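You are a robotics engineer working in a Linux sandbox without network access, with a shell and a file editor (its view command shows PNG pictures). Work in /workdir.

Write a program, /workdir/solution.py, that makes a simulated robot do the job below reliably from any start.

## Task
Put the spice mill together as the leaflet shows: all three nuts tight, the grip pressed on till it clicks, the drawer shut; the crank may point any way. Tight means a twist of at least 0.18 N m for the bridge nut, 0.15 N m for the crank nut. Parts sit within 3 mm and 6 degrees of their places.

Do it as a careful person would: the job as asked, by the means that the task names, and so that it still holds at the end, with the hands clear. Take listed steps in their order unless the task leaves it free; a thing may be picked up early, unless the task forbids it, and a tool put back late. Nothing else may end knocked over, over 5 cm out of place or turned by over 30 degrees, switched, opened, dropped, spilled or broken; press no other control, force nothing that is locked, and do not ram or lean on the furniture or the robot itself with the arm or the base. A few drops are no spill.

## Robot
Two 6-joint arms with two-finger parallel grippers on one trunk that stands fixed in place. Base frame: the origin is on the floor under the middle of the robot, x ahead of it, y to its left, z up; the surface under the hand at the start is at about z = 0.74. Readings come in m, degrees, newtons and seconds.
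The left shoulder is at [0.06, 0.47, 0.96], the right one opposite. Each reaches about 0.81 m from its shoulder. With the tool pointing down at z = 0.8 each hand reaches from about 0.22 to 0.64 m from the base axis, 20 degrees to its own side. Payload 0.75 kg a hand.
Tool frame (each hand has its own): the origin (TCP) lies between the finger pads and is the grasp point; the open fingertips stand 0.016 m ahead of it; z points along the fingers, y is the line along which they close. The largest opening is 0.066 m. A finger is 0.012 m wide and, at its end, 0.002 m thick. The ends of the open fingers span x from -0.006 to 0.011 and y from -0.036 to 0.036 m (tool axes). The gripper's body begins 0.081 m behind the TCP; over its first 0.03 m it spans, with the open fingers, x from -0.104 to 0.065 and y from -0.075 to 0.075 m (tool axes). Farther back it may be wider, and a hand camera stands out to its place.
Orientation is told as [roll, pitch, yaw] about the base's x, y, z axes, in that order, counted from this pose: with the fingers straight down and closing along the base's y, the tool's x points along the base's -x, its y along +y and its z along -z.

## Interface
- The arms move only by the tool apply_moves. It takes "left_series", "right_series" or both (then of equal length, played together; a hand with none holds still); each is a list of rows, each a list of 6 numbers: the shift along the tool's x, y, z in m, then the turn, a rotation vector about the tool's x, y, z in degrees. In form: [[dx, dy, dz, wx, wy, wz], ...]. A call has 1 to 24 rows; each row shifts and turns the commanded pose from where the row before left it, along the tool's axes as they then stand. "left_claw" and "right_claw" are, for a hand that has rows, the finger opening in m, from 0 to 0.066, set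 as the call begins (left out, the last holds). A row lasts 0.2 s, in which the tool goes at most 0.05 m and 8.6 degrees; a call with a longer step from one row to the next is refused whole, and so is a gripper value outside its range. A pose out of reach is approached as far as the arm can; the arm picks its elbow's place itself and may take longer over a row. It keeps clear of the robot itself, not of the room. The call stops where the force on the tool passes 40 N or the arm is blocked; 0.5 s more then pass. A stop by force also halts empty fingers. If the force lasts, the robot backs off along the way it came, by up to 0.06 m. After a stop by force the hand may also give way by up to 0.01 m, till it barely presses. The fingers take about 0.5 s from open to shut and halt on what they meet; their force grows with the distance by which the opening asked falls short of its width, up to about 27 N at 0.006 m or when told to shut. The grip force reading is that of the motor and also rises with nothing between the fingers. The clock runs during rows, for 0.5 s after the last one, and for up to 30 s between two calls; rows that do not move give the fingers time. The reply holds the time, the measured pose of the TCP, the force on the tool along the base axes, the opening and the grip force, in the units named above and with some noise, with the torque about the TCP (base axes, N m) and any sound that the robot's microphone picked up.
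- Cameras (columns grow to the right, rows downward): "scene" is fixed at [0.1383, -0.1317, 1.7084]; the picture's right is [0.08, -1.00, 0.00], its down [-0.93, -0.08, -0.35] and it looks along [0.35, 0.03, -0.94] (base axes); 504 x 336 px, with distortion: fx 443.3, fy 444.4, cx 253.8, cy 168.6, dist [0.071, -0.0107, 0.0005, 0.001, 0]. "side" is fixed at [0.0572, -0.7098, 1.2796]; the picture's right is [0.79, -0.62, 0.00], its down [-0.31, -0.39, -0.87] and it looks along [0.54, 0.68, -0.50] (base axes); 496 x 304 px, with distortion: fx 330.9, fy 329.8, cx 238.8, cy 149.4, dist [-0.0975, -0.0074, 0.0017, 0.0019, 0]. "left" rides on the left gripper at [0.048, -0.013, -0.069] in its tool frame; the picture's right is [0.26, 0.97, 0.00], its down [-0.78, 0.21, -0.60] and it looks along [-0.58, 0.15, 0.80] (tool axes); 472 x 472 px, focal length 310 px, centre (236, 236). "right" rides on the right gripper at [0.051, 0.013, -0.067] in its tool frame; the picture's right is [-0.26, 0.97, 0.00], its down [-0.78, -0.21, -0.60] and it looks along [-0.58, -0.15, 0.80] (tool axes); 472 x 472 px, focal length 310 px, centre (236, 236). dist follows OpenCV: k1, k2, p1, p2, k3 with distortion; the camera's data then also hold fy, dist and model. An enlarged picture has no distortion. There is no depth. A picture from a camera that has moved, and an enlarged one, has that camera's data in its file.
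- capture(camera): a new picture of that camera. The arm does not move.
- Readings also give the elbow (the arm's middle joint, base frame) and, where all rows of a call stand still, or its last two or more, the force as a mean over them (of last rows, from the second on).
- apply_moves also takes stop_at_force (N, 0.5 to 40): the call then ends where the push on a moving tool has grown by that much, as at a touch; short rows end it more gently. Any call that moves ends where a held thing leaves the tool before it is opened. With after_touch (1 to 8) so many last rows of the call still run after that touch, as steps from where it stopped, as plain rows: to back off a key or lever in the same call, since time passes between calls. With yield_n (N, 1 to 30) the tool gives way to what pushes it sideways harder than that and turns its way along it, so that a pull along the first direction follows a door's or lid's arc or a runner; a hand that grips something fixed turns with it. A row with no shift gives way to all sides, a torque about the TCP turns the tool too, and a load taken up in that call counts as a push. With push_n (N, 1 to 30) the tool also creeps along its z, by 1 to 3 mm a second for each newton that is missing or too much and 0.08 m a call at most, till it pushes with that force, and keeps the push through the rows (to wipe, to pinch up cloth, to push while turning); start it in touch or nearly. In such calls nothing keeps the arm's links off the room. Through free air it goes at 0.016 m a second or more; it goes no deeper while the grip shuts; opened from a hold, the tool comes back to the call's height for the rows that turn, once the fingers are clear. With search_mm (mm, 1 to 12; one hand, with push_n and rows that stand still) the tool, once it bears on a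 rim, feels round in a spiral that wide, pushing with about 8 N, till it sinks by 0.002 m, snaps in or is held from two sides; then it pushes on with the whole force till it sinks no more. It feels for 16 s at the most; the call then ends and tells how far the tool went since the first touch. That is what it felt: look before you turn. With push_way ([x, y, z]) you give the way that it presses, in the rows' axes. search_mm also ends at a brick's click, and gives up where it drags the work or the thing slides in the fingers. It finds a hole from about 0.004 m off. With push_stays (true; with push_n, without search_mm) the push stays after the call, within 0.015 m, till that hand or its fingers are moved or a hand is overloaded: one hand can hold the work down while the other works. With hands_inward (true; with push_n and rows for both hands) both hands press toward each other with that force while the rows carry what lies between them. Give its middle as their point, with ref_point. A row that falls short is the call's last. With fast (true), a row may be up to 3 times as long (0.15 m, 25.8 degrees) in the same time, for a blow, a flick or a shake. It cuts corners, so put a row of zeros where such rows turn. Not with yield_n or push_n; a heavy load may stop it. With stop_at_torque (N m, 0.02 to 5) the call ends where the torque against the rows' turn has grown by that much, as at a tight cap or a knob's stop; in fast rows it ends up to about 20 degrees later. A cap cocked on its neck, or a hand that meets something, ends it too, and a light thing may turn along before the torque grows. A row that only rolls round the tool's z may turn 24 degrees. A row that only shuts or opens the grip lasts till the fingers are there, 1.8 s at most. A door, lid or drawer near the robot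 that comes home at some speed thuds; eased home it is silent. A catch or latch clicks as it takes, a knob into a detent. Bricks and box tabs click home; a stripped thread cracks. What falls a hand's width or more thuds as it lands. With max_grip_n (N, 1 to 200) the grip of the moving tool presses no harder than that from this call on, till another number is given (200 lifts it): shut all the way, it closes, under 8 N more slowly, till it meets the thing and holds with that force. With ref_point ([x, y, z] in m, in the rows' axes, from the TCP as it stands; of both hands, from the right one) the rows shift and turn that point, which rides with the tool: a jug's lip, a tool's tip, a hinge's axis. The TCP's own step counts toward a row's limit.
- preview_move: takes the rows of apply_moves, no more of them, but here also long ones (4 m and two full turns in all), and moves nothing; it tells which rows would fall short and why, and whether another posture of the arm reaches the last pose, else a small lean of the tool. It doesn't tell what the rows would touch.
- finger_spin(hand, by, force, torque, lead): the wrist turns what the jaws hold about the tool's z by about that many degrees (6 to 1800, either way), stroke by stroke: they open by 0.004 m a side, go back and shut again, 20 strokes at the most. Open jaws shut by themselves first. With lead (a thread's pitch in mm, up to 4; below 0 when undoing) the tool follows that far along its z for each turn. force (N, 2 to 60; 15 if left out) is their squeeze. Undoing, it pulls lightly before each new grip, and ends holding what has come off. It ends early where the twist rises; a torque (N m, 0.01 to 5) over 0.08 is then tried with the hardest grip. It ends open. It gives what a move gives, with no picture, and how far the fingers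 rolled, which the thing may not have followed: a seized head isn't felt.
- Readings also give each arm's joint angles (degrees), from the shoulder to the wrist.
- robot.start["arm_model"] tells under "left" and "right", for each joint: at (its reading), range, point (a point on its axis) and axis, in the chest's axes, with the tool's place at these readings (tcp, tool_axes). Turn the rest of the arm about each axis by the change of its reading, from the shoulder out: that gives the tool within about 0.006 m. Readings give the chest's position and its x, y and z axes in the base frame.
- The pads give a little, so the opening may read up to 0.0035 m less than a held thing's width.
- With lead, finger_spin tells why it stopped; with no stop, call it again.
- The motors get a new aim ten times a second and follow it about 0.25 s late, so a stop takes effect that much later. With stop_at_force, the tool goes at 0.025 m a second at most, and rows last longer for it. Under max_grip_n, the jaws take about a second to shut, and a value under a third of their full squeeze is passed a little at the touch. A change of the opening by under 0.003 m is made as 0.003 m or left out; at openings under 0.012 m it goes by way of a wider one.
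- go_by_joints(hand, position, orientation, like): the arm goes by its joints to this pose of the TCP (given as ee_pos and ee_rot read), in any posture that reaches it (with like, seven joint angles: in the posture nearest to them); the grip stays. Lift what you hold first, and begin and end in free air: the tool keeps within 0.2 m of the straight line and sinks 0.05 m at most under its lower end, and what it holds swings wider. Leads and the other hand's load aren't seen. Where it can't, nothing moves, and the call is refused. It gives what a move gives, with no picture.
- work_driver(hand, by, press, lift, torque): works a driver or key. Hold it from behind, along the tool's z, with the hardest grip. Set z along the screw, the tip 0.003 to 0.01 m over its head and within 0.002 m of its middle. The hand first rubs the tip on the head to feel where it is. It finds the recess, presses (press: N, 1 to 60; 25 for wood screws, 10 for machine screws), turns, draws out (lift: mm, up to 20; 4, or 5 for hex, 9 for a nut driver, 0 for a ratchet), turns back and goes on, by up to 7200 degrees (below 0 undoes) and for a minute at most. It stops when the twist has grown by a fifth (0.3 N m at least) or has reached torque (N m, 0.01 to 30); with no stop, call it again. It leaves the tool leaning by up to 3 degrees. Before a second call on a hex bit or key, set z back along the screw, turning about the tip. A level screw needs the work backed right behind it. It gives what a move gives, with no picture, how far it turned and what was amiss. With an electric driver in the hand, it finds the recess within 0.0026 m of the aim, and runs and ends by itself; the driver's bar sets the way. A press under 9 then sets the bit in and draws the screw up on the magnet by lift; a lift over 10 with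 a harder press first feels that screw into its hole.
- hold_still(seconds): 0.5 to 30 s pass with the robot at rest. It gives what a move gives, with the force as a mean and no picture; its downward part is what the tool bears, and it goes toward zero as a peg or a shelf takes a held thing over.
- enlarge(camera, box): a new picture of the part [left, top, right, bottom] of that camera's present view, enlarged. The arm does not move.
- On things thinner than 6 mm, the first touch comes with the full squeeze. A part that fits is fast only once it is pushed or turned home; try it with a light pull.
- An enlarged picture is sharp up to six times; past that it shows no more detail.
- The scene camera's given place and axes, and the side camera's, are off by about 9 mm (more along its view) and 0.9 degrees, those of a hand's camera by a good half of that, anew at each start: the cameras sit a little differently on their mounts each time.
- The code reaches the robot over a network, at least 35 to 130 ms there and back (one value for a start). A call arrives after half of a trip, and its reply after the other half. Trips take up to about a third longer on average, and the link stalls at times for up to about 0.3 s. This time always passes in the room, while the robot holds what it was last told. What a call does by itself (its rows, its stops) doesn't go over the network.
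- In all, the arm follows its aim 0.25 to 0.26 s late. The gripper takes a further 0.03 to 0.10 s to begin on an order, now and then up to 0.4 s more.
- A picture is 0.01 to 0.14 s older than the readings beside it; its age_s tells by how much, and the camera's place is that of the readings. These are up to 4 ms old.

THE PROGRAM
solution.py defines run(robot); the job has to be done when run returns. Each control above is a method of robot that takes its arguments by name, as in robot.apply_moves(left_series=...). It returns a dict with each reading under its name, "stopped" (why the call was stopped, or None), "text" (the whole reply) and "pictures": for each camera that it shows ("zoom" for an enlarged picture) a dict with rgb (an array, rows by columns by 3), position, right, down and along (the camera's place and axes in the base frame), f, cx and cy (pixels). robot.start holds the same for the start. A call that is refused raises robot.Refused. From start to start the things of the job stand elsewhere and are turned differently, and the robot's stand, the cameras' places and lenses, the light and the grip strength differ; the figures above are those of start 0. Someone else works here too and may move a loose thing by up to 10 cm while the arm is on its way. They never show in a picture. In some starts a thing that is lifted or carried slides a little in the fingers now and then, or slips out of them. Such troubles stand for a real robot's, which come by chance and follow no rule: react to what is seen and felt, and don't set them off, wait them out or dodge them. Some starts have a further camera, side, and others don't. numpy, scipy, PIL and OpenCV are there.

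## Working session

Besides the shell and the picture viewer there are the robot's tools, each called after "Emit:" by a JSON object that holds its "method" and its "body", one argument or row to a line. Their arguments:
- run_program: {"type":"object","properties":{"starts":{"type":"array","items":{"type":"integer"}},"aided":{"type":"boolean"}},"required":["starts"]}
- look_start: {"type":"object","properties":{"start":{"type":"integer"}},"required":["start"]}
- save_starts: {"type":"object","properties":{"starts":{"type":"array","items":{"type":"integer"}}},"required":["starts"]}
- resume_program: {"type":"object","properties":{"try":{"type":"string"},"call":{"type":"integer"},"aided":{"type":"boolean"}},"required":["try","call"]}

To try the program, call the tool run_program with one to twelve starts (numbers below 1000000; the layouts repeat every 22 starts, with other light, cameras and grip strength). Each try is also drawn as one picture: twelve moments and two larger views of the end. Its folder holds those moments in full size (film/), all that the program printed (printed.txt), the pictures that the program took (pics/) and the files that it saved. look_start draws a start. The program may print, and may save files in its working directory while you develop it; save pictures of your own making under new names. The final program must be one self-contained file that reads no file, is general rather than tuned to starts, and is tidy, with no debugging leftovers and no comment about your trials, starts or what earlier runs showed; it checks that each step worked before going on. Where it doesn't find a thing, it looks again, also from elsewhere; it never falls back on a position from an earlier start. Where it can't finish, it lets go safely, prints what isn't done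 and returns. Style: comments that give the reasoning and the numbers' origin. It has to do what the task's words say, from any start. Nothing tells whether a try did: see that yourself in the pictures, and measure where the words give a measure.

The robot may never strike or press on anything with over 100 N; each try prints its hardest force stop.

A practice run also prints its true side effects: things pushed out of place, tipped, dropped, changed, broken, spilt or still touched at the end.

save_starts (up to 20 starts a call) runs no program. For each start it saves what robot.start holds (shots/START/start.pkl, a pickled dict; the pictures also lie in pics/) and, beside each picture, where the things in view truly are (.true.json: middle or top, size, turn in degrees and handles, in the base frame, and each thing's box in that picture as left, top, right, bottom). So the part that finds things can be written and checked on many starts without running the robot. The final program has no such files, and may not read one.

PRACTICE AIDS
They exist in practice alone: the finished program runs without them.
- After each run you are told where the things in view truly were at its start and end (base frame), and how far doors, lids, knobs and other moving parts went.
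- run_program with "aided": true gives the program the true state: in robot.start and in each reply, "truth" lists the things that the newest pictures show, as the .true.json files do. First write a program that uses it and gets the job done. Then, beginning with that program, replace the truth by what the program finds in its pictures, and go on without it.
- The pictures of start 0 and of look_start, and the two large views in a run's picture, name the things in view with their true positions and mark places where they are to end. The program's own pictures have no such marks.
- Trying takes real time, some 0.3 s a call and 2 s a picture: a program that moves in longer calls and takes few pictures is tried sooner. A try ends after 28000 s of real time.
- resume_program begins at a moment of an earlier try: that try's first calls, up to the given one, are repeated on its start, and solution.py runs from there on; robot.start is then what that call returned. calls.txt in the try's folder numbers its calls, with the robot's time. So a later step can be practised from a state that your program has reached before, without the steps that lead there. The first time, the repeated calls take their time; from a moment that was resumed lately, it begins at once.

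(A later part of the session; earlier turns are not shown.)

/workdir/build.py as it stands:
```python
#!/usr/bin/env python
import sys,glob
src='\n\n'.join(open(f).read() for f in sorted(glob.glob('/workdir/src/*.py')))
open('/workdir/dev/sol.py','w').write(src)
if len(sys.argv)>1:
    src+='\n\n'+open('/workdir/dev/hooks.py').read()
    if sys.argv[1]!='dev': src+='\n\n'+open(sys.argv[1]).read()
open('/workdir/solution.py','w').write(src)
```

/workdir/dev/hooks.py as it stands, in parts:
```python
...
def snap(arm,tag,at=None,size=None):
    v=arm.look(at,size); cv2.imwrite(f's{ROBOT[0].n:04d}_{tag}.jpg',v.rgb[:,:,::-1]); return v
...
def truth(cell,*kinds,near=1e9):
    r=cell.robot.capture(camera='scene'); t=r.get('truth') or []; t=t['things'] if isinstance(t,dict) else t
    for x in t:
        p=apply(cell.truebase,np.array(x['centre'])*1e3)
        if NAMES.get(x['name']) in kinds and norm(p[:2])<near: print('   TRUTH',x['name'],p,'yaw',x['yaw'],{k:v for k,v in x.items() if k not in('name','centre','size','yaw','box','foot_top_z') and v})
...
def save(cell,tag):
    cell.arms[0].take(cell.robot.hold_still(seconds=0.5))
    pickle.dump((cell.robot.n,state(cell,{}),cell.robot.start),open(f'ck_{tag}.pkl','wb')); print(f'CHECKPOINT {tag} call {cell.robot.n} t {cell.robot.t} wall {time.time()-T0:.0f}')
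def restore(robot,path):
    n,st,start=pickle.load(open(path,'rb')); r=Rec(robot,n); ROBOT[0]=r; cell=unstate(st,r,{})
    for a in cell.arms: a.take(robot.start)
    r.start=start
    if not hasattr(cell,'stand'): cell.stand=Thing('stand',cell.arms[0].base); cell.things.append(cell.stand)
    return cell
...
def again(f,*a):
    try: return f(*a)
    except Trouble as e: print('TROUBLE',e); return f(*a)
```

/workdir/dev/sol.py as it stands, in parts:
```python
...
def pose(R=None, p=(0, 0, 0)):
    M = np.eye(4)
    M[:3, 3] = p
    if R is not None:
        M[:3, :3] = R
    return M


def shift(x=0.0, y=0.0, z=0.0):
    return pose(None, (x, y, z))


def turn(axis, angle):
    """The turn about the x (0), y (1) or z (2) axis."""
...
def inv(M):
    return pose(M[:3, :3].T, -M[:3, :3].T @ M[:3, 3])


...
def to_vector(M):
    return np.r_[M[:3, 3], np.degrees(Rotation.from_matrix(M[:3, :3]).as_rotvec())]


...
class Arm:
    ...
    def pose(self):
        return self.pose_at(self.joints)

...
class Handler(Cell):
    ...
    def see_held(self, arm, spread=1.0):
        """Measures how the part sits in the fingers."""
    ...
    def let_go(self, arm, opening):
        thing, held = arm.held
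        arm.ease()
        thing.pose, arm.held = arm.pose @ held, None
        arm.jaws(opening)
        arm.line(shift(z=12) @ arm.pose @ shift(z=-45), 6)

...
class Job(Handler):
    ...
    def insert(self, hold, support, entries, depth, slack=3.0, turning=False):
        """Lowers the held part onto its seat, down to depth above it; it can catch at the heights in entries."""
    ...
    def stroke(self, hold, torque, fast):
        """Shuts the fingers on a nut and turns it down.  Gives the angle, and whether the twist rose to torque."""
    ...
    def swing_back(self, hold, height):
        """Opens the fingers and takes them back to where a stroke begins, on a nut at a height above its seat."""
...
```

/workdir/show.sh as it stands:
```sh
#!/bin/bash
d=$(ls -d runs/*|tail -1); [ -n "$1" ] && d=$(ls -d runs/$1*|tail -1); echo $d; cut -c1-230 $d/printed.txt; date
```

```bash
cd /workdir
cat > dev/x10.py <<'EOF'
def run(robot):
    c=restore(robot,'/workdir/runs/026_start9/ck_nuts.pkl')
    seat=shift(z=142); spindle=[t for t in c.things if t.kind=='spindle'][0]
    hold=again(c.fetch,'crank',partial(hold_on_mill,[seat@turn(2,a) for a in range(0,360,15)],(0,0,27))); arm=hold.arm; t=arm.held[0]
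    c.hold=hold; save(c,'crank_held')
    left=c.insert(hold,spindle,(21.5,),1.5); print('LEFT',left)
    c.see_held(arm); print('part at',to_vector(inv(c.seen)@arm.pose@arm.held[1]))
    c.let_go(arm,30); snap(arm,'crank'); truth(c,'crank','spindle'); t.pose=hold.pose; t.loose=False
    save(c,'crank')
    seat=shift(z=153.5)
    hold=again(c.fetch,'cap',partial(hold_for_turning,seat)); arm=hold.arm; nut=arm.held[0]; print('stroke',hold.stroke)
    left=c.insert(hold,spindle,(10,),5,4.5); print('LEFT',left)
    c.see_held(arm); print('part at',to_vector(inv(c.seen)@arm.pose@arm.held[1])); truth(c,'cap','crank','spindle'); c.hold=hold
    save(c,'cap_on')
    z=8
    for k in range(4):
        a,t=c.stroke(hold,0.2,True); c.swing_back(hold,z); truth(c,'cap','crank','spindle')
EOF
./build.py dev/x10.py
```

```text
(no output)
```

Emit:
{"method": "resume_program", "body": {
  "try": "026_start9",
  "call": 854,
  "aided": true
}}

```text
start 9: the program crashed; ended at 1260 s after 30 calls; force stops 0; side effects: mill crank is still touched; mill crank does not stay where it was left; picture: runs/027_start9/film.png
truly, at the start (base frame, m): spice drawer middle [0.352, 0.106, 0.756], turned 100.0 degrees; burr spindle middle [0.499, 0.277, 0.805], turned -103.0 degrees; ring burr middle [0.298, 0.246, 0.753], turned -163.0 degrees; copper hopper middle [0.479, 0.4, 0.757], turned -138.0 degrees; mill bridge middle [0.352, -0.193, 0.747], turned 40.0 degrees; mill crank middle [0.503, -0.181, 0.752], turned 138.0 degrees; bridge nut middle [0.427, -0.095, 0.748], turned -69.0 degrees; bridge nut middle [0.268, -0.071, 0.748], turned 22.0 degrees; crank nut middle [0.507, -0.082, 0.749], turned -9.0 degrees; crank grip middle [0.291, 0.023, 0.752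], turned -125.0 degrees; spindle block middle [0.499, 0.277, 0.749], turned -103.0 degrees
truly, at the end (base frame, m): spice drawer middle [0.352, 0.106, 0.756], turned 100.0 degrees; burr spindle middle [0.537, 0.08, 0.845], turned -123.0 degrees; ring burr middle [0.536, 0.08, 0.811], turned -57.0 degrees; copper hopper middle [0.536, 0.081, 0.831], turned 159.0 degrees; mill bridge middle [0.537, 0.08, 0.855], turned 89.0 degrees; mill crank middle [0.513, 0.057, 0.924], turned -135.0 degrees; bridge nut middle [0.537, 0.128, 0.87], turned -152.0 degrees; bridge nut middle [0.537, 0.032, 0.87], turned 29.0 degrees; crank nut middle [0.507, -0.082, 0.749], turned -9.0 degrees; crank grip middle [0.291, 0.023, 0.752], turned -125.0 degrees; leaflet middle [0.777, 0.001, 0.873], turned -74.0 degrees; spindle block middle [0.492, 0.279, 0.749], turned -103.0 degrees; drip dish middle [0.337, 0.64, 0.748], turned -90.0 degrees; steel infuser middle [0.447, 0.61, 0.763], turned -90.0 degrees
PLAN crank right 0.7 0.1 [32.36 -0.   16.86] 45 [   0.    0.  142.   -0.   -0. -135.]
   see 858 crank 0.76 n261 d [-0.34 -0.42  0.89 -0.25 -0.63  0.01]
   see 860 crank 0.68 n292 d [ 0.04 -0.24  0.12 -0.06 -0.06  0.07]
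before [ 0.07 -0.02 -0.4   0.06 -0.24 -0.26]
width 12.7 [ 0.27 -0.32 -0.5   0.   -0.2  -0.33]
   see 877 crank 0.54 n239 d [-0.34 -0.17  0.27 -0.98  1.06 -0.16]
CHECKPOINT crank_held call 878 t 1249.8 wall 154
    sink [-0.41  0.37 -0.03 -0.05 -0.12  0.22] 0.1 [ 0.5 -0.5  1.1]
   see 884 mill 1.00 n6 d [ 0.39 -0.81 -0.49 -0.02  0.01 -0.01]
Traceback (most recent call last):
  File "solution.py", line 1428, in run
    left=c.insert(hold,spindle,(21.5,),1.5); print('LEFT',left)
  File "solution.py", line 1298, in insert
    self.seen = self.align(arm, support)
                ~~~~~~~~~~^^^^^^^^^^^^^^
  File "solution.py", line 1283, in align
    found = locate(view, support.shape, at, sigma, pose(None, at[:3, 3]), others, reach=4)
  File "solution.py", line 1364, in locate
    f=_locate(view,shape,expected,sigma,frame,others,*a,**k); tag=KIND.get(id(shape),'x')
  File "solution.py", line 387, in locate
    slid = sorted((view.slide(shape, M, reach, others) for M in guesses or [expected]), key=lambda s: -s[0])
  File "solution.py", line 387, in <genexpr>
    slid = sorted((view.slide(shape, M, reach, others) for M in guesses or [expected]), key=lambda s: -s[0])
                   ~~~~~~~~~~^^^^^^^^^^^^^^^^^^^^^^^^^
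  File "solution.py", line 329, in slide
    points, normals = self.outline(shape, M, others, 6)
                      ~~~~~~~~~~~~^^^^^^^^^^^^^^^^^^^^^
  File "solution.py", line 289, in outline
    keep[keep] = ~self.hidden(points[keep], [(shape, M), *others, *self.blockers])
                  ~~~~~~~~~~~^^^^^^^^^^^^^^^^^^^^^^^^^^^^^^^^^^^^^^^^^^^^^^^^^^^^^
  File "solution.py", line 263, in hidden
    near = norm(np.cross(rays, apply(M, shape.middle) - eye), axis=1) < shape.radius
                                        ^^^^^^^^^^^^
AttributeError: 'NoneType' object has no attribute 'middle'
```

```bash
cd /workdir && ./show.sh | cut -c1-150 | head -60
```

```text
runs/027_start9
PLAN crank right 0.7 0.1 [32.36 -0.   16.86] 45 [   0.    0.  142.   -0.   -0. -135.]
   see 858 crank 0.76 n261 d [-0.34 -0.42  0.89 -0.25 -0.63  0.01]
   see 860 crank 0.68 n292 d [ 0.04 -0.24  0.12 -0.06 -0.06  0.07]
before [ 0.07 -0.02 -0.4   0.06 -0.24 -0.26]
width 12.7 [ 0.27 -0.32 -0.5   0.   -0.2  -0.33]
   see 877 crank 0.54 n239 d [-0.34 -0.17  0.27 -0.98  1.06 -0.16]
CHECKPOINT crank_held call 878 t 1249.8 wall 154
    sink [-0.41  0.37 -0.03 -0.05 -0.12  0.22] 0.1 [ 0.5 -0.5  1.1]
   see 884 mill 1.00 n6 d [ 0.39 -0.81 -0.49 -0.02  0.01 -0.01]
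Traceback (most recent call last):
  File "solution.py", line 1428, in run
    left=c.insert(hold,spindle,(21.5,),1.5); print('LEFT',left)
  File "solution.py", line 1298, in insert
    self.seen = self.align(arm, support)
                ~~~~~~~~~~^^^^^^^^^^^^^^
  File "solution.py", line 1283, in align
    found = locate(view, support.shape, at, sigma, pose(None, at[:3, 3]), others, reach=4)
  File "solution.py", line 1364, in locate
    f=_locate(view,shape,expected,sigma,frame,others,*a,**k); tag=KIND.get(id(shape),'x')
  File "solution.py", line 387, in locate
    slid = sorted((view.slide(shape, M, reach, others) for M in guesses or [expected]), key=lambda s: -s[0])
  File "solution.py", line 387, in <genexpr>
    slid = sorted((view.slide(shape, M, reach, others) for M in guesses or [expected]), key=lambda s: -s[0])
                   ~~~~~~~~~~^^^^^^^^^^^^^^^^^^^^^^^^^
  File "solution.py", line 329, in slide
    points, normals = self.outline(shape, M, others, 6)
                      ~~~~~~~~~~~~^^^^^^^^^^^^^^^^^^^^^
  File "solution.py", line 289, in outline
    keep[keep] = ~self.hidden(points[keep], [(shape, M), *others, *self.blockers])
                  ~~~~~~~~~~~^^^^^^^^^^^^^^^^^^^^^^^^^^^^^^^^^^^^^^^^^^^^^^^^^^^^^
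  File "solution.py", line 263, in hidden
    near = norm(np.cross(rays, apply(M, shape.middle) - eye), axis=1) < shape.radius
                                        ^^^^^^^^^^^^
AttributeError: 'NoneType' object has no attribute 'middle'
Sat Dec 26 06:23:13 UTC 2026
```

```bash
cd /workdir && wc -l src/*.py dev/*.py && cat build.py
```

```text
    89 src/00_head.py
   136 src/10_shapes.py
   160 src/20_vision.py
   172 src/30_arm.py
   126 src/40_plan.py
   137 src/50_survey.py
   198 src/60_job.py
   233 src/70_handle.py
    61 src/80_steps.py
    42 dev/ba0.py
    26 dev/ba1.py
    14 dev/ba2.py
     6 dev/cache0.py
    19 dev/col0.py
    10 dev/col1.py
    13 dev/cu0.py
    20 dev/det0.py
   139 dev/eng.py
    30 dev/fing0.py
    15 dev/fing1.py
    90 dev/hooks.py
    18 dev/hy0.py
     6 dev/hy1.py
    22 dev/kfit0.py
    41 dev/kfit1.py
    51 dev/kin.py
    12 dev/lf0.py
    12 dev/lf1.py
    13 dev/lf2.py
    10 dev/lf3.py
    59 dev/lib0.py
    33 dev/millpos.py
    30 dev/od.py
    11 dev/off.py
    70 dev/parts0.py
    15 dev/pl0.py
     7 dev/pl1.py
    15 dev/pl2.py
    13 dev/plate.py
    17 dev/plotlay.py
    54 dev/refit.py
    14 dev/rel.py
    10 dev/rf_nut.py
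  1328 dev/sol.py
    19 dev/x1.py
    17 dev/x10.py
    26 dev/x2.py
    20 dev/x3.py
    21 dev/x4.py
    28 dev/x5.py
    20 dev/x6.py
    19 dev/x7.py
    23 dev/x8.py
    21 dev/x9.py
  3811 total
#!/usr/bin/env python
import sys,glob
src='\n\n'.join(open(f).read() for f in sorted(glob.glob('/workdir/src/*.py')))
open('/workdir/dev/sol.py','w').write(src)
if len(sys.argv)>1:
    src+='\n\n'+open('/workdir/dev/hooks.py').read()
    if sys.argv[1]!='dev': src+='\n\n'+open(sys.argv[1]).read()
open('/workdir/solution.py','w').write(src)
```

```bash
cd /workdir && cat src/00_head.py src/10_shapes.py src/20_vision.py
```

```text
"""Puts the spice mill together with two ViperX arms.

Lengths are in mm and angles in degrees.  Poses are 4 x 4 matrices in the mill's frame: the origin lies on the
table under the spindle, x points to the mill's back and z up.
"""
import time
from functools import partial

import cv2
import numpy as np
from scipy.optimize import least_squares
from scipy.spatial.transform import Rotation


class Trouble(Exception):
    """A step did not work; the text says which."""


# ---------------------------------------------------------------------------------------------------------------
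# Poses
# ---------------------------------------------------------------------------------------------------------------

def pose(R=None, p=(0, 0, 0)):
    M = np.eye(4)
    M[:3, 3] = p
    if R is not None:
        M[:3, :3] = R
    return M


def shift(x=0.0, y=0.0, z=0.0):
    return pose(None, (x, y, z))


def turn(axis, angle):
    """The turn about the x (0), y (1) or z (2) axis."""
    c, s = np.cos(np.radians(angle)), np.sin(np.radians(angle))
    i, j = (axis + 1) % 3, (axis + 2) % 3
    M = np.eye(4)
    M[i, i], M[i, j], M[j, i], M[j, j] = c, -s, s, c
    return M


def inv(M):
    return pose(M[:3, :3].T, -M[:3, :3].T @ M[:3, 3])


def apply(M, points):
    return np.asarray(points) @ M[:3, :3].T + M[:3, 3]


def from_vector(v):
    """Six numbers, a shift and a rotation vector, as a pose."""
    return pose(Rotation.from_rotvec(np.radians(v[3:6])).as_matrix(), v[:3])


def to_vector(M):
    return np.r_[M[:3, 3], np.degrees(Rotation.from_matrix(M[:3, :3]).as_rotvec())]


def gap(A, B):
    """The shift and the turn that lead from pose A to pose B, along the outer axes."""
    return to_vector(pose(B[:3, :3] @ A[:3, :3].T, B[:3, 3] - A[:3, 3]))


def moved(A, v):
    """Pose A shifted, and turned about its own origin, along the outer axes."""
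    return pose(from_vector(v)[:3, :3] @ A[:3, :3], A[:3, 3] + v[:3])


def heading(v):
    return np.degrees(np.arctan2(v[1], v[0]))


def wrap(angle, period=360):
    return (angle + period / 2) % period - period / 2


def slant(M):
    """The angle between a pose's z axis and the vertical."""
    return np.degrees(np.arccos(np.clip(M[2, 2], -1, 1)))


def lean(point, azimuth, tilt):
    """The tool at a point, its fingers tilted from straight down toward an azimuth and closing level."""
    return shift(*point) @ turn(2, azimuth) @ turn(1, 180 - tilt)


norm = np.linalg.norm
# ---------------------------------------------------------------------------------------------------------------
# Shapes.  The sizes were measured by fitting these models to close pictures from several sides.
# ---------------------------------------------------------------------------------------------------------------

def circle(r, n=40, centre=(0, 0)):
    a = np.arange(n) * 2 * np.pi / n
    return np.c_[centre[0] + r * np.cos(a), centre[1] + r * np.sin(a)]


def oblong(x0, x1, y0, y1, r=0, n=4):
    """A rectangle with corners of radius r."""
    if r == 0:
        return np.array([[x1, y1], [x0, y1], [x0, y0], [x1, y0]], float)
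    centres = ((x1 - r, y1 - r), (x0 + r, y1 - r), (x0 + r, y0 + r), (x1 - r, y0 + r))
    arcs = [np.radians(90 * k + np.linspace(0, 90, n + 1)) for k in range(4)]
    return np.vstack([np.c_[x + r * np.cos(a), y + r * np.sin(a)] for (x, y), a in zip(centres, arcs)])


def star(outer, inner, n=48):
    """An outline with six lobes."""
    a = np.arange(n) * 2 * np.pi / n
    r = (outer + inner) / 2 + (outer - inner) / 2 * np.cos(6 * a)
    return np.c_[r * np.cos(a), r * np.sin(a)]


def level(outline, z):
    return np.c_[outline, np.full(len(outline), z)]


def prism(outline, z0, z1):
    middle = np.tile(outline.mean(0), (len(outline), 1))
    return np.array([level(middle, z0), level(outline, z0), level(outline, z1), level(middle, z1)])


def lathe(profile, n=40, centre=(0, 0)):
    return np.array([level(circle(r, n, centre), z) for r, z in profile])


class Shape:
    """A surface of lofts (stacks of outlines), with rims: further outlines that are seen from above."""

    def __init__(self, lofts, rims=()):
        points, quads, edges, sides = [], [], [], []
        n_points = n_quads = 0
        for loft in lofts:
            k, n, _ = loft.shape
            i = n_points + np.arange(k * n).reshape(k, n)
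            j = np.roll(i, -1, 1)
            face = n_quads + np.arange((k - 1) * n).reshape(k - 1, n)
            points.append(loft.reshape(-1, 3))
            quads.append(np.stack([i[:-1], j[:-1], j[1:], i[1:]], -1).reshape(-1, 4))
            edges += [np.stack(pair, -1).reshape(-1, 2) for pair in ((i[1:-1], j[1:-1]), (i[:-1], i[1:]))]
            sides += [np.stack(pair, -1).reshape(-1, 2)
                      for pair in ((face[:-1], face[1:]), (np.roll(face, 1, 1), face))]
            n_points += k * n
            n_quads += face.size
        quads = np.vstack(quads)
        corner = np.vstack(points)[quads]
        normal = np.cross(corner[:, 2] - corner[:, 0], corner[:, 3] - corner[:, 1])
        normal /= norm(normal, axis=1)[:, None] + 1e-12
        normals = [normal[np.vstack(sides)]]
        # A bend of over 50 degrees shows as a line even where both of its faces are seen.
        sharp = [(normals[0][:, 0] * normals[0][:, 1]).sum(1) < 0.65]
        for rim in rims:
            i = n_points + np.arange(len(rim))
            points.append(rim)
            edges.append(np.c_[i, np.roll(i, -1)])
            normals.append(np.tile([0, 0, 1.0], (len(rim), 2, 1)))
            sharp.append(np.ones(len(rim), bool))
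            n_points += len(rim)
        self.points, self.edges = np.vstack(points), np.vstack(edges)
        self.normals, self.sharp = np.vstack(normals), np.concatenate(sharp)
        self.triangles = np.vstack([quads[:, [0, 1, 2]], quads[:, [0, 2, 3]]])
        self.middle = (self.points.min(0) + self.points.max(0)) / 2
        self.radius = norm(self.points - self.middle, axis=1).max()


PORCH, TOP, STUD_Y, STUD_TIP, RECESS = 7.5, 74, 48, 130, 58     # heights on the mill, and its studs


def mill_shape():
    lofts = [prism(oblong(-48, 48, -60, 60, 6), 58, TOP), prism(oblong(-84, 56, -66, 66, 6), 0, PORCH),
             prism(oblong(-42, 42, 30, 46), PORCH, 42), prism(oblong(-42, 42, -46, -30), PORCH, 42),
             prism(oblong(-42, 42, -46, 46), 42, 58)]
    rims = [level(circle(21.5), TOP)]
    for side in (-1, 1):
        stud = (0, side * STUD_Y)
        lofts.append(prism(circle(6.1, 6, stud), TOP, TOP + 4.2))
        lofts.append(lathe([(3, TOP + 4.2), (3, STUD_TIP - 1), (2.1, STUD_TIP), (0, STUD_TIP)], 24, stud))
        rims.append(level(circle(3.5, 24, (-72, side * 56.2)), PORCH + 0.5))
    return Shape(lofts, rims)


def drawer_shape():
    """The origin is under the middle of the box; the knob is toward -x."""
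    outer, inner = oblong(-30, 36, -28, 28), oblong(-30, 32, -24, 24)
    box = np.array([level(outer * 0, 0), level(outer, 0), level(outer, 30), level(inner, 30), level(inner, 4),
                    level(inner * 0, 4)])
    knob = lathe([(4.5, 0), (4.5, 8), (8.6, 10), (8.6, 15), (5.6, 18), (0, 18)], 24)
    return Shape([box, prism(oblong(-36, -30, -29, 29), 0, 30), apply(shift(-36, 0, 15.5) @ turn(1, -90), knob)])


def finger_shapes(grow=0.0):
    """Both fingers when shut, in the tool's frame: wedges that taper to the tip."""
    g = grow
    tip = np.array([[5.6 + g, -g], [5.6 + g, 0.2 + g], [-4.8 - g, 0.2 + g], [-4.8 - g, -g]])
    root = np.array([[15.3 + g, 5 - g if g else 24.7], [15.3 + g, 24.8 + g], [-22.8 - g, 14 + g], [-22.8 - g, 5 - g]])
    loft = np.array([level(root, -35), level(tip, 16 + g), level(np.tile(tip.mean(0), (4, 1)), 16 + g)])
    return Shape([loft]), Shape([(loft * [1, -1, 1])[:, ::-1]])


GRIP_PROFILE = [(8.1, 0), (8.4, 3), (8.7, 6), (9.9, 9), (10.9, 12), (12, 15), (12.9, 18), (13.4, 21), (13.3, 24),
                (12.3, 27), (9.7, 30), (5.9, 32)]
HOPPER_PROFILE = [(27, 0), (26.7, 5), (24.9, 10), (26.7, 13), (28.4, 16), (30.4, 20), (31.7, 24), (33.1, 28), (34, 34)]

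# A part's origin is at the foot of its axis as it stands in the mill; the spindle's is under its cone.
SHAPES = {
    'mill': mill_shape(),
    'block': Shape([prism(oblong(-35, 35, -35, 35, 6), 0, 18)]),
    'drawer': drawer_shape(),
    'spindle': Shape([lathe([(0, -11), (3.5, -11), (3.5, 0), (13, 0), (13, 2), (6.5, 19), (5, 19), (5, 84), (3, 84),
                             (3, 104.6), (2.1, 105.5), (0, 105.5)], 32)]),
    'ring': Shape([lathe([(15, 0), (19.8, 0), (21, 1.5), (21, 26), (16.8, 26), (14, 8), (15, 0)])]),
    'hopper': Shape([lathe([(21.5, 10), (21.5, 0), *HOPPER_PROFILE, (31.4, 34), (26, 20), (21.5, 10)], 48)]),
    'bridge': Shape([prism(oblong(-60, 60, -12, 12, 11, 6), 0, 14)],
                    [level(circle(r, 24, (x, 0)), 14) for r, x in ((3.7, -STUD_Y), (5.5, 0), (3.7, STUD_Y))]),
    'nut': Shape([lathe([(0, 0), (6.5, 0), (6.5, 5.5), (12.2, 5.5), (12.9, 6.4), (12.9, 14.7), (12.2, 16), (0, 16)])],
                 [level(circle(3.85, 24), 16)]),
    'crank': Shape([prism(circle(11), 0, 11.5), prism(oblong(8, 79, -7, 7, 6.5), 0, 9.5),
                    prism(circle(3.1, 24, (70, 0)), 9.5, 24.5)], [level(circle(3.4, 24), 11.5)]),
    'cap': Shape([prism(circle(7), 0, 4), np.array([level(star(*r), z) for r, z in (
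        ((0, 0), 4), ((12.5, 10.7), 4), ((12.5, 10.7), 15), ((9.7, 8.3), 18), ((0, 0), 18))])]),
    'grip': Shape([lathe([(0, 0), *GRIP_PROFILE, (0, 33)], 32)]),
    'leaflet': Shape([prism(oblong(0, 1, -210, 210), 9, 309)]),
}
FINGERS, FINGER_MASKS = finger_shapes(), finger_shapes(0.8)
# ---------------------------------------------------------------------------------------------------------------
# Seeing: a shape's edges are drawn into a picture and its pose is moved till they lie on the picture's edges
# ---------------------------------------------------------------------------------------------------------------

BORDER = 100        # pixels around an edge map, so that a shape can slide out of the picture


def camera_pose(picture):
    u, _, vt = np.linalg.svd(np.array([picture['right'], picture['down'], picture['along']]).T)
    return pose(u @ vt, np.asarray(picture['position']) * 1e3)


class View:
    """A picture without distortion, with the camera's pose and the things (shape, pose) that block its sight."""

    def __init__(self, picture, camera, blockers=()):
        self.rgb, self.camera, self.blockers = picture['rgb'], camera, list(blockers)
        self.f, self.centre = picture['f'], np.array([picture['cx'], picture['cy']]) - 0.5
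        self.image = cv2.GaussianBlur(self.rgb.astype(np.float32), (0, 0), 0.7)
        self.size = np.array(self.rgb.shape[1::-1])
        self.maps = {}

    def pixels(self, points):
        p = apply(inv(self.camera), points)
        return self.centre + self.f * p[..., :2] / np.maximum(p[..., 2:], 1)

    def hidden(self, points, things):
        """Which points lie over 1 mm behind a face of one of the things."""
        eye = self.camera[:3, 3]
        distance = norm(points - eye, axis=1)[:, None]
        rays = ((points - eye) / distance).astype(np.float32)
        hidden = np.zeros(len(points), bool)
        for shape, M in things:
            near = norm(np.cross(rays, apply(M, shape.middle) - eye), axis=1) < shape.radius
            if near.any():
                t = (apply(M, shape.points) - eye)[shape.triangles]
                volume = (np.cross(t[:, 0], t[:, 1]) * t[:, 2]).sum(1)
                t, volume = t[volume < -1e-3], volume[volume < -1e-3, None]
                a, b, c = (rays[near] @ (np.cross(t[:, i - 2], t[:, i - 1]) / volume).T.astype(np.float32)
                           for i in range(3))
                hidden[near] |= ((a >= 0) & (b >= 0) & (c >= 0) & ((a + b + c) * (distance[near] - 1) > 1)).any(1)
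        return hidden

    def outline(self, shape, M, others=(), spacing=5):
        """Points a few pixels apart on the edges that are in sight, and the edges' normals in the picture."""
        a, b = shape.points[shape.edges[:, 0]], shape.points[shape.edges[:, 1]]
        facing = ((apply(inv(M), self.camera[:3, 3]) - a)[:, None] * shape.normals).sum(2) > 0
        keep = (facing[:, 0] != facing[:, 1]) | (shape.sharp & facing[:, 0])
        a, b = apply(M, a[keep]), apply(M, b[keep])
        keep = np.minimum(*((p - self.camera[:3, 3]) @ self.camera[:3, 2] for p in (a, b))) > 5
        a, b = a[keep], b[keep]
        along = self.pixels(b) - self.pixels(a)
        length = np.minimum(norm(along, axis=1), 1500)
        total = np.r_[0, np.cumsum(length)]
        at = np.arange(spacing / 2, total[-1], spacing)
        e = np.searchsorted(total, at, side='right') - 1
        points = a[e] + (b[e] - a[e]) * ((at - total[e]) / length[e])[:, None]
        u = self.pixels(points)
        keep = ((u > 3) & (u < self.size - 4)).all(1)
        keep[keep] = ~self.hidden(points[keep], [(shape, M), *others, *self.blockers])
        along = along[e[keep]] / norm(along[e[keep]], axis=1)[:, None]
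        return points[keep], np.c_[along[:, 1], -along[:, 0]]

    def nearest_edges(self, u, normals, reach):
        """How far along each normal the likeliest edge lies, and how clear it is (0 to 1)."""
        steps = np.arange(-reach - 2, reach + 3, dtype=np.float32)
        line = u[:, None] + steps[None, :, None] * normals[:, None]
        colour = 0
        for aside in (-1.2, 0, 1.2):
            at = (line + aside * normals[:, None, ::-1] * [-1, 1]).astype(np.float32)
            colour = colour + cv2.remap(self.image, at[..., 0], at[..., 1], cv2.INTER_LINEAR,
                                        borderMode=cv2.BORDER_REPLICATE) / 3
        change = colour[:, 2:] - colour[:, :-2]
        grey = change.mean(2, keepdims=True)
        # A change of hue counts for more than one of brightness, which shadows also make.
        strength = np.sqrt(grey[..., 0] ** 2 + 3 * ((change - grey) ** 2).sum(2))
        before, here, after = strength[:, :-2], strength[:, 1:-1], strength[:, 2:]
        peak = (here >= before) & (here > after)
        offset = steps[2:-2] + np.where(peak, 0.5 * (before - after) / np.minimum(before - 2 * here + after, -1e-6), 0)
        contrast = here / (colour[:, 2:-2].mean(2) + 20)
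        clear = peak * np.clip((contrast - 0.02) / 0.12, 0, 1) * (1 + np.minimum(contrast, 1)) / 1.3
        best = np.arange(len(u)), (clear * np.exp(-0.5 * (offset / (0.6 * reach)) ** 2)).argmax(1)
        return offset[best], np.minimum(clear[best], 1)

    def edge_maps(self, step):
        """How well an edge of each of eight directions fits at every step-th pixel; 0 on average by chance."""
        if step not in self.maps:
            small = cv2.GaussianBlur(self.image, (0, 0), 0.6 * step)[::step, ::step]
            grey = small.mean(2, keepdims=True)
            channels = np.concatenate([grey, 1.7 * (small - grey)], 2)
            gx, gy = (cv2.Sobel(channels, cv2.CV_32F, *d) / 4 / (grey + 20) for d in ((1, 0), (0, 1)))
            xx, xy, yy = (gx * gx).sum(2), (gx * gy).sum(2), (gy * gy).sum(2)
            strength, angle = np.clip((np.sqrt(xx + yy) - 0.03) / 0.15, 0, 1), 0.5 * np.arctan2(2 * xy, xx - yy)
            maps = [strength * (np.cos(angle - i * np.pi / 8) ** 8 - 0.27) / 0.73 for i in range(8)]
            self.maps[step] = np.pad(np.float32(maps), ((0, 0), (BORDER, BORDER), (BORDER, BORDER)))
        return self.maps[step]

    def slide(self, shape, M, reach, others=(), step=2):
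        """Slides a shape across the picture by up to reach (mm).  Gives the best match and the pose there."""
        points, normals = self.outline(shape, M, others, 6)
        if len(points) < 8:
            return 0.0, M
        scale = ((points - self.camera[:3, 3]) @ self.camera[:3, 2]).mean() / self.f
        r, maps = min(int(reach / scale / step) + 1, BORDER - 1), self.edge_maps(step)
        match = np.zeros((2 * r + 1, 2 * r + 1), np.float32)
        directions = np.round(np.arctan2(normals[:, 1], normals[:, 0]) / (np.pi / 8)).astype(int) % 8
        for (x, y), i in zip(np.round(self.pixels(points) / step).astype(int) + BORDER - r, directions):
            match += maps[i, y:y + 2 * r + 1, x:x + 2 * r + 1]
        y, x = np.unravel_index(match.argmax(), match.shape)
        return match.max() / len(points), shift(*(self.camera[:3, :2] @ [x - r, y - r] * step * scale)) @ M


class Fit:
    """A pose that was found; the share of the edges that were seen there, their number, and the pose's weight."""

    def __init__(self, M, score, count, weight):
        self.pose, self.score, self.count, self.weight = M, score, count, weight


def fit(sights, start, expected, sigma, frame, others=(), reaches=(10, 6, 4, 3, 2, 2)):
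    """Fits one pose to sights: (view, shape, the shape's offset from that pose).

    The pose is held toward the expected one; sigma is its spread along and about the axes of frame.
    """
    M, prior = start, np.diag(1 / np.asarray(sigma, float) ** 2)
    for reach in reaches:
        slopes, offsets, clears = [], [], []
        for view, shape, offset in sights:
            points, normals = view.outline(shape, M @ offset, others)
            if len(points):
                found, clear = view.nearest_edges(view.pixels(points), normals, reach)
                p = apply(inv(view.camera), points)
                slope = np.c_[normals, -(normals * p[:, :2]).sum(1) / p[:, 2]] * view.f / p[:, 2:]
                slope = slope @ view.camera[:3, :3].T @ frame[:3, :3]
                slopes.append(np.c_[slope, np.radians(np.cross(apply(inv(frame), points), slope))])
                offsets.append(found)
                clears.append(clear)
        if not slopes:
            return Fit(M, 0.0, 0, np.zeros((6, 6)))
        J, found, clear = np.vstack(slopes), np.concatenate(offsets), np.concatenate(clears)
        strayed = to_vector(inv(frame) @ M @ inv(expected) @ frame)
        # A wide search also takes wrong edges, so it is trusted less.
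        trust = min(1.0, (3 / reach) ** 2)
        w = clear * trust
        for _ in range(8):
            weight = J.T @ (J * w[:, None])
            step = np.linalg.solve(weight + prior, J.T @ (w * found) - prior @ strayed)
            rest = found - J @ step
            w = clear * trust / (1 + (rest / (0.25 * reach)) ** 2) ** 2
        M = frame @ from_vector(step) @ inv(frame) @ M
    return Fit(M, float((clear * (abs(rest) < 1)).mean()), len(rest), weight)


def locate(view, shape, expected, sigma, frame=None, others=(), guesses=None, reach=None, keep=2):
    """Finds a shape in one view: slides each guess into place, then fits the best of them."""
    frame = pose(None, apply(expected, shape.middle)) if frame is None else frame
    reach = 3 * max(sigma[:3]) if reach is None else reach
    slid = sorted((view.slide(shape, M, reach, others) for M in guesses or [expected]), key=lambda s: -s[0])
    fits = [fit([(view, shape, np.eye(4))], M, expected, sigma, frame, others) for _, M in slid[:keep]]
    return max(fits, key=lambda f: f.score)
```

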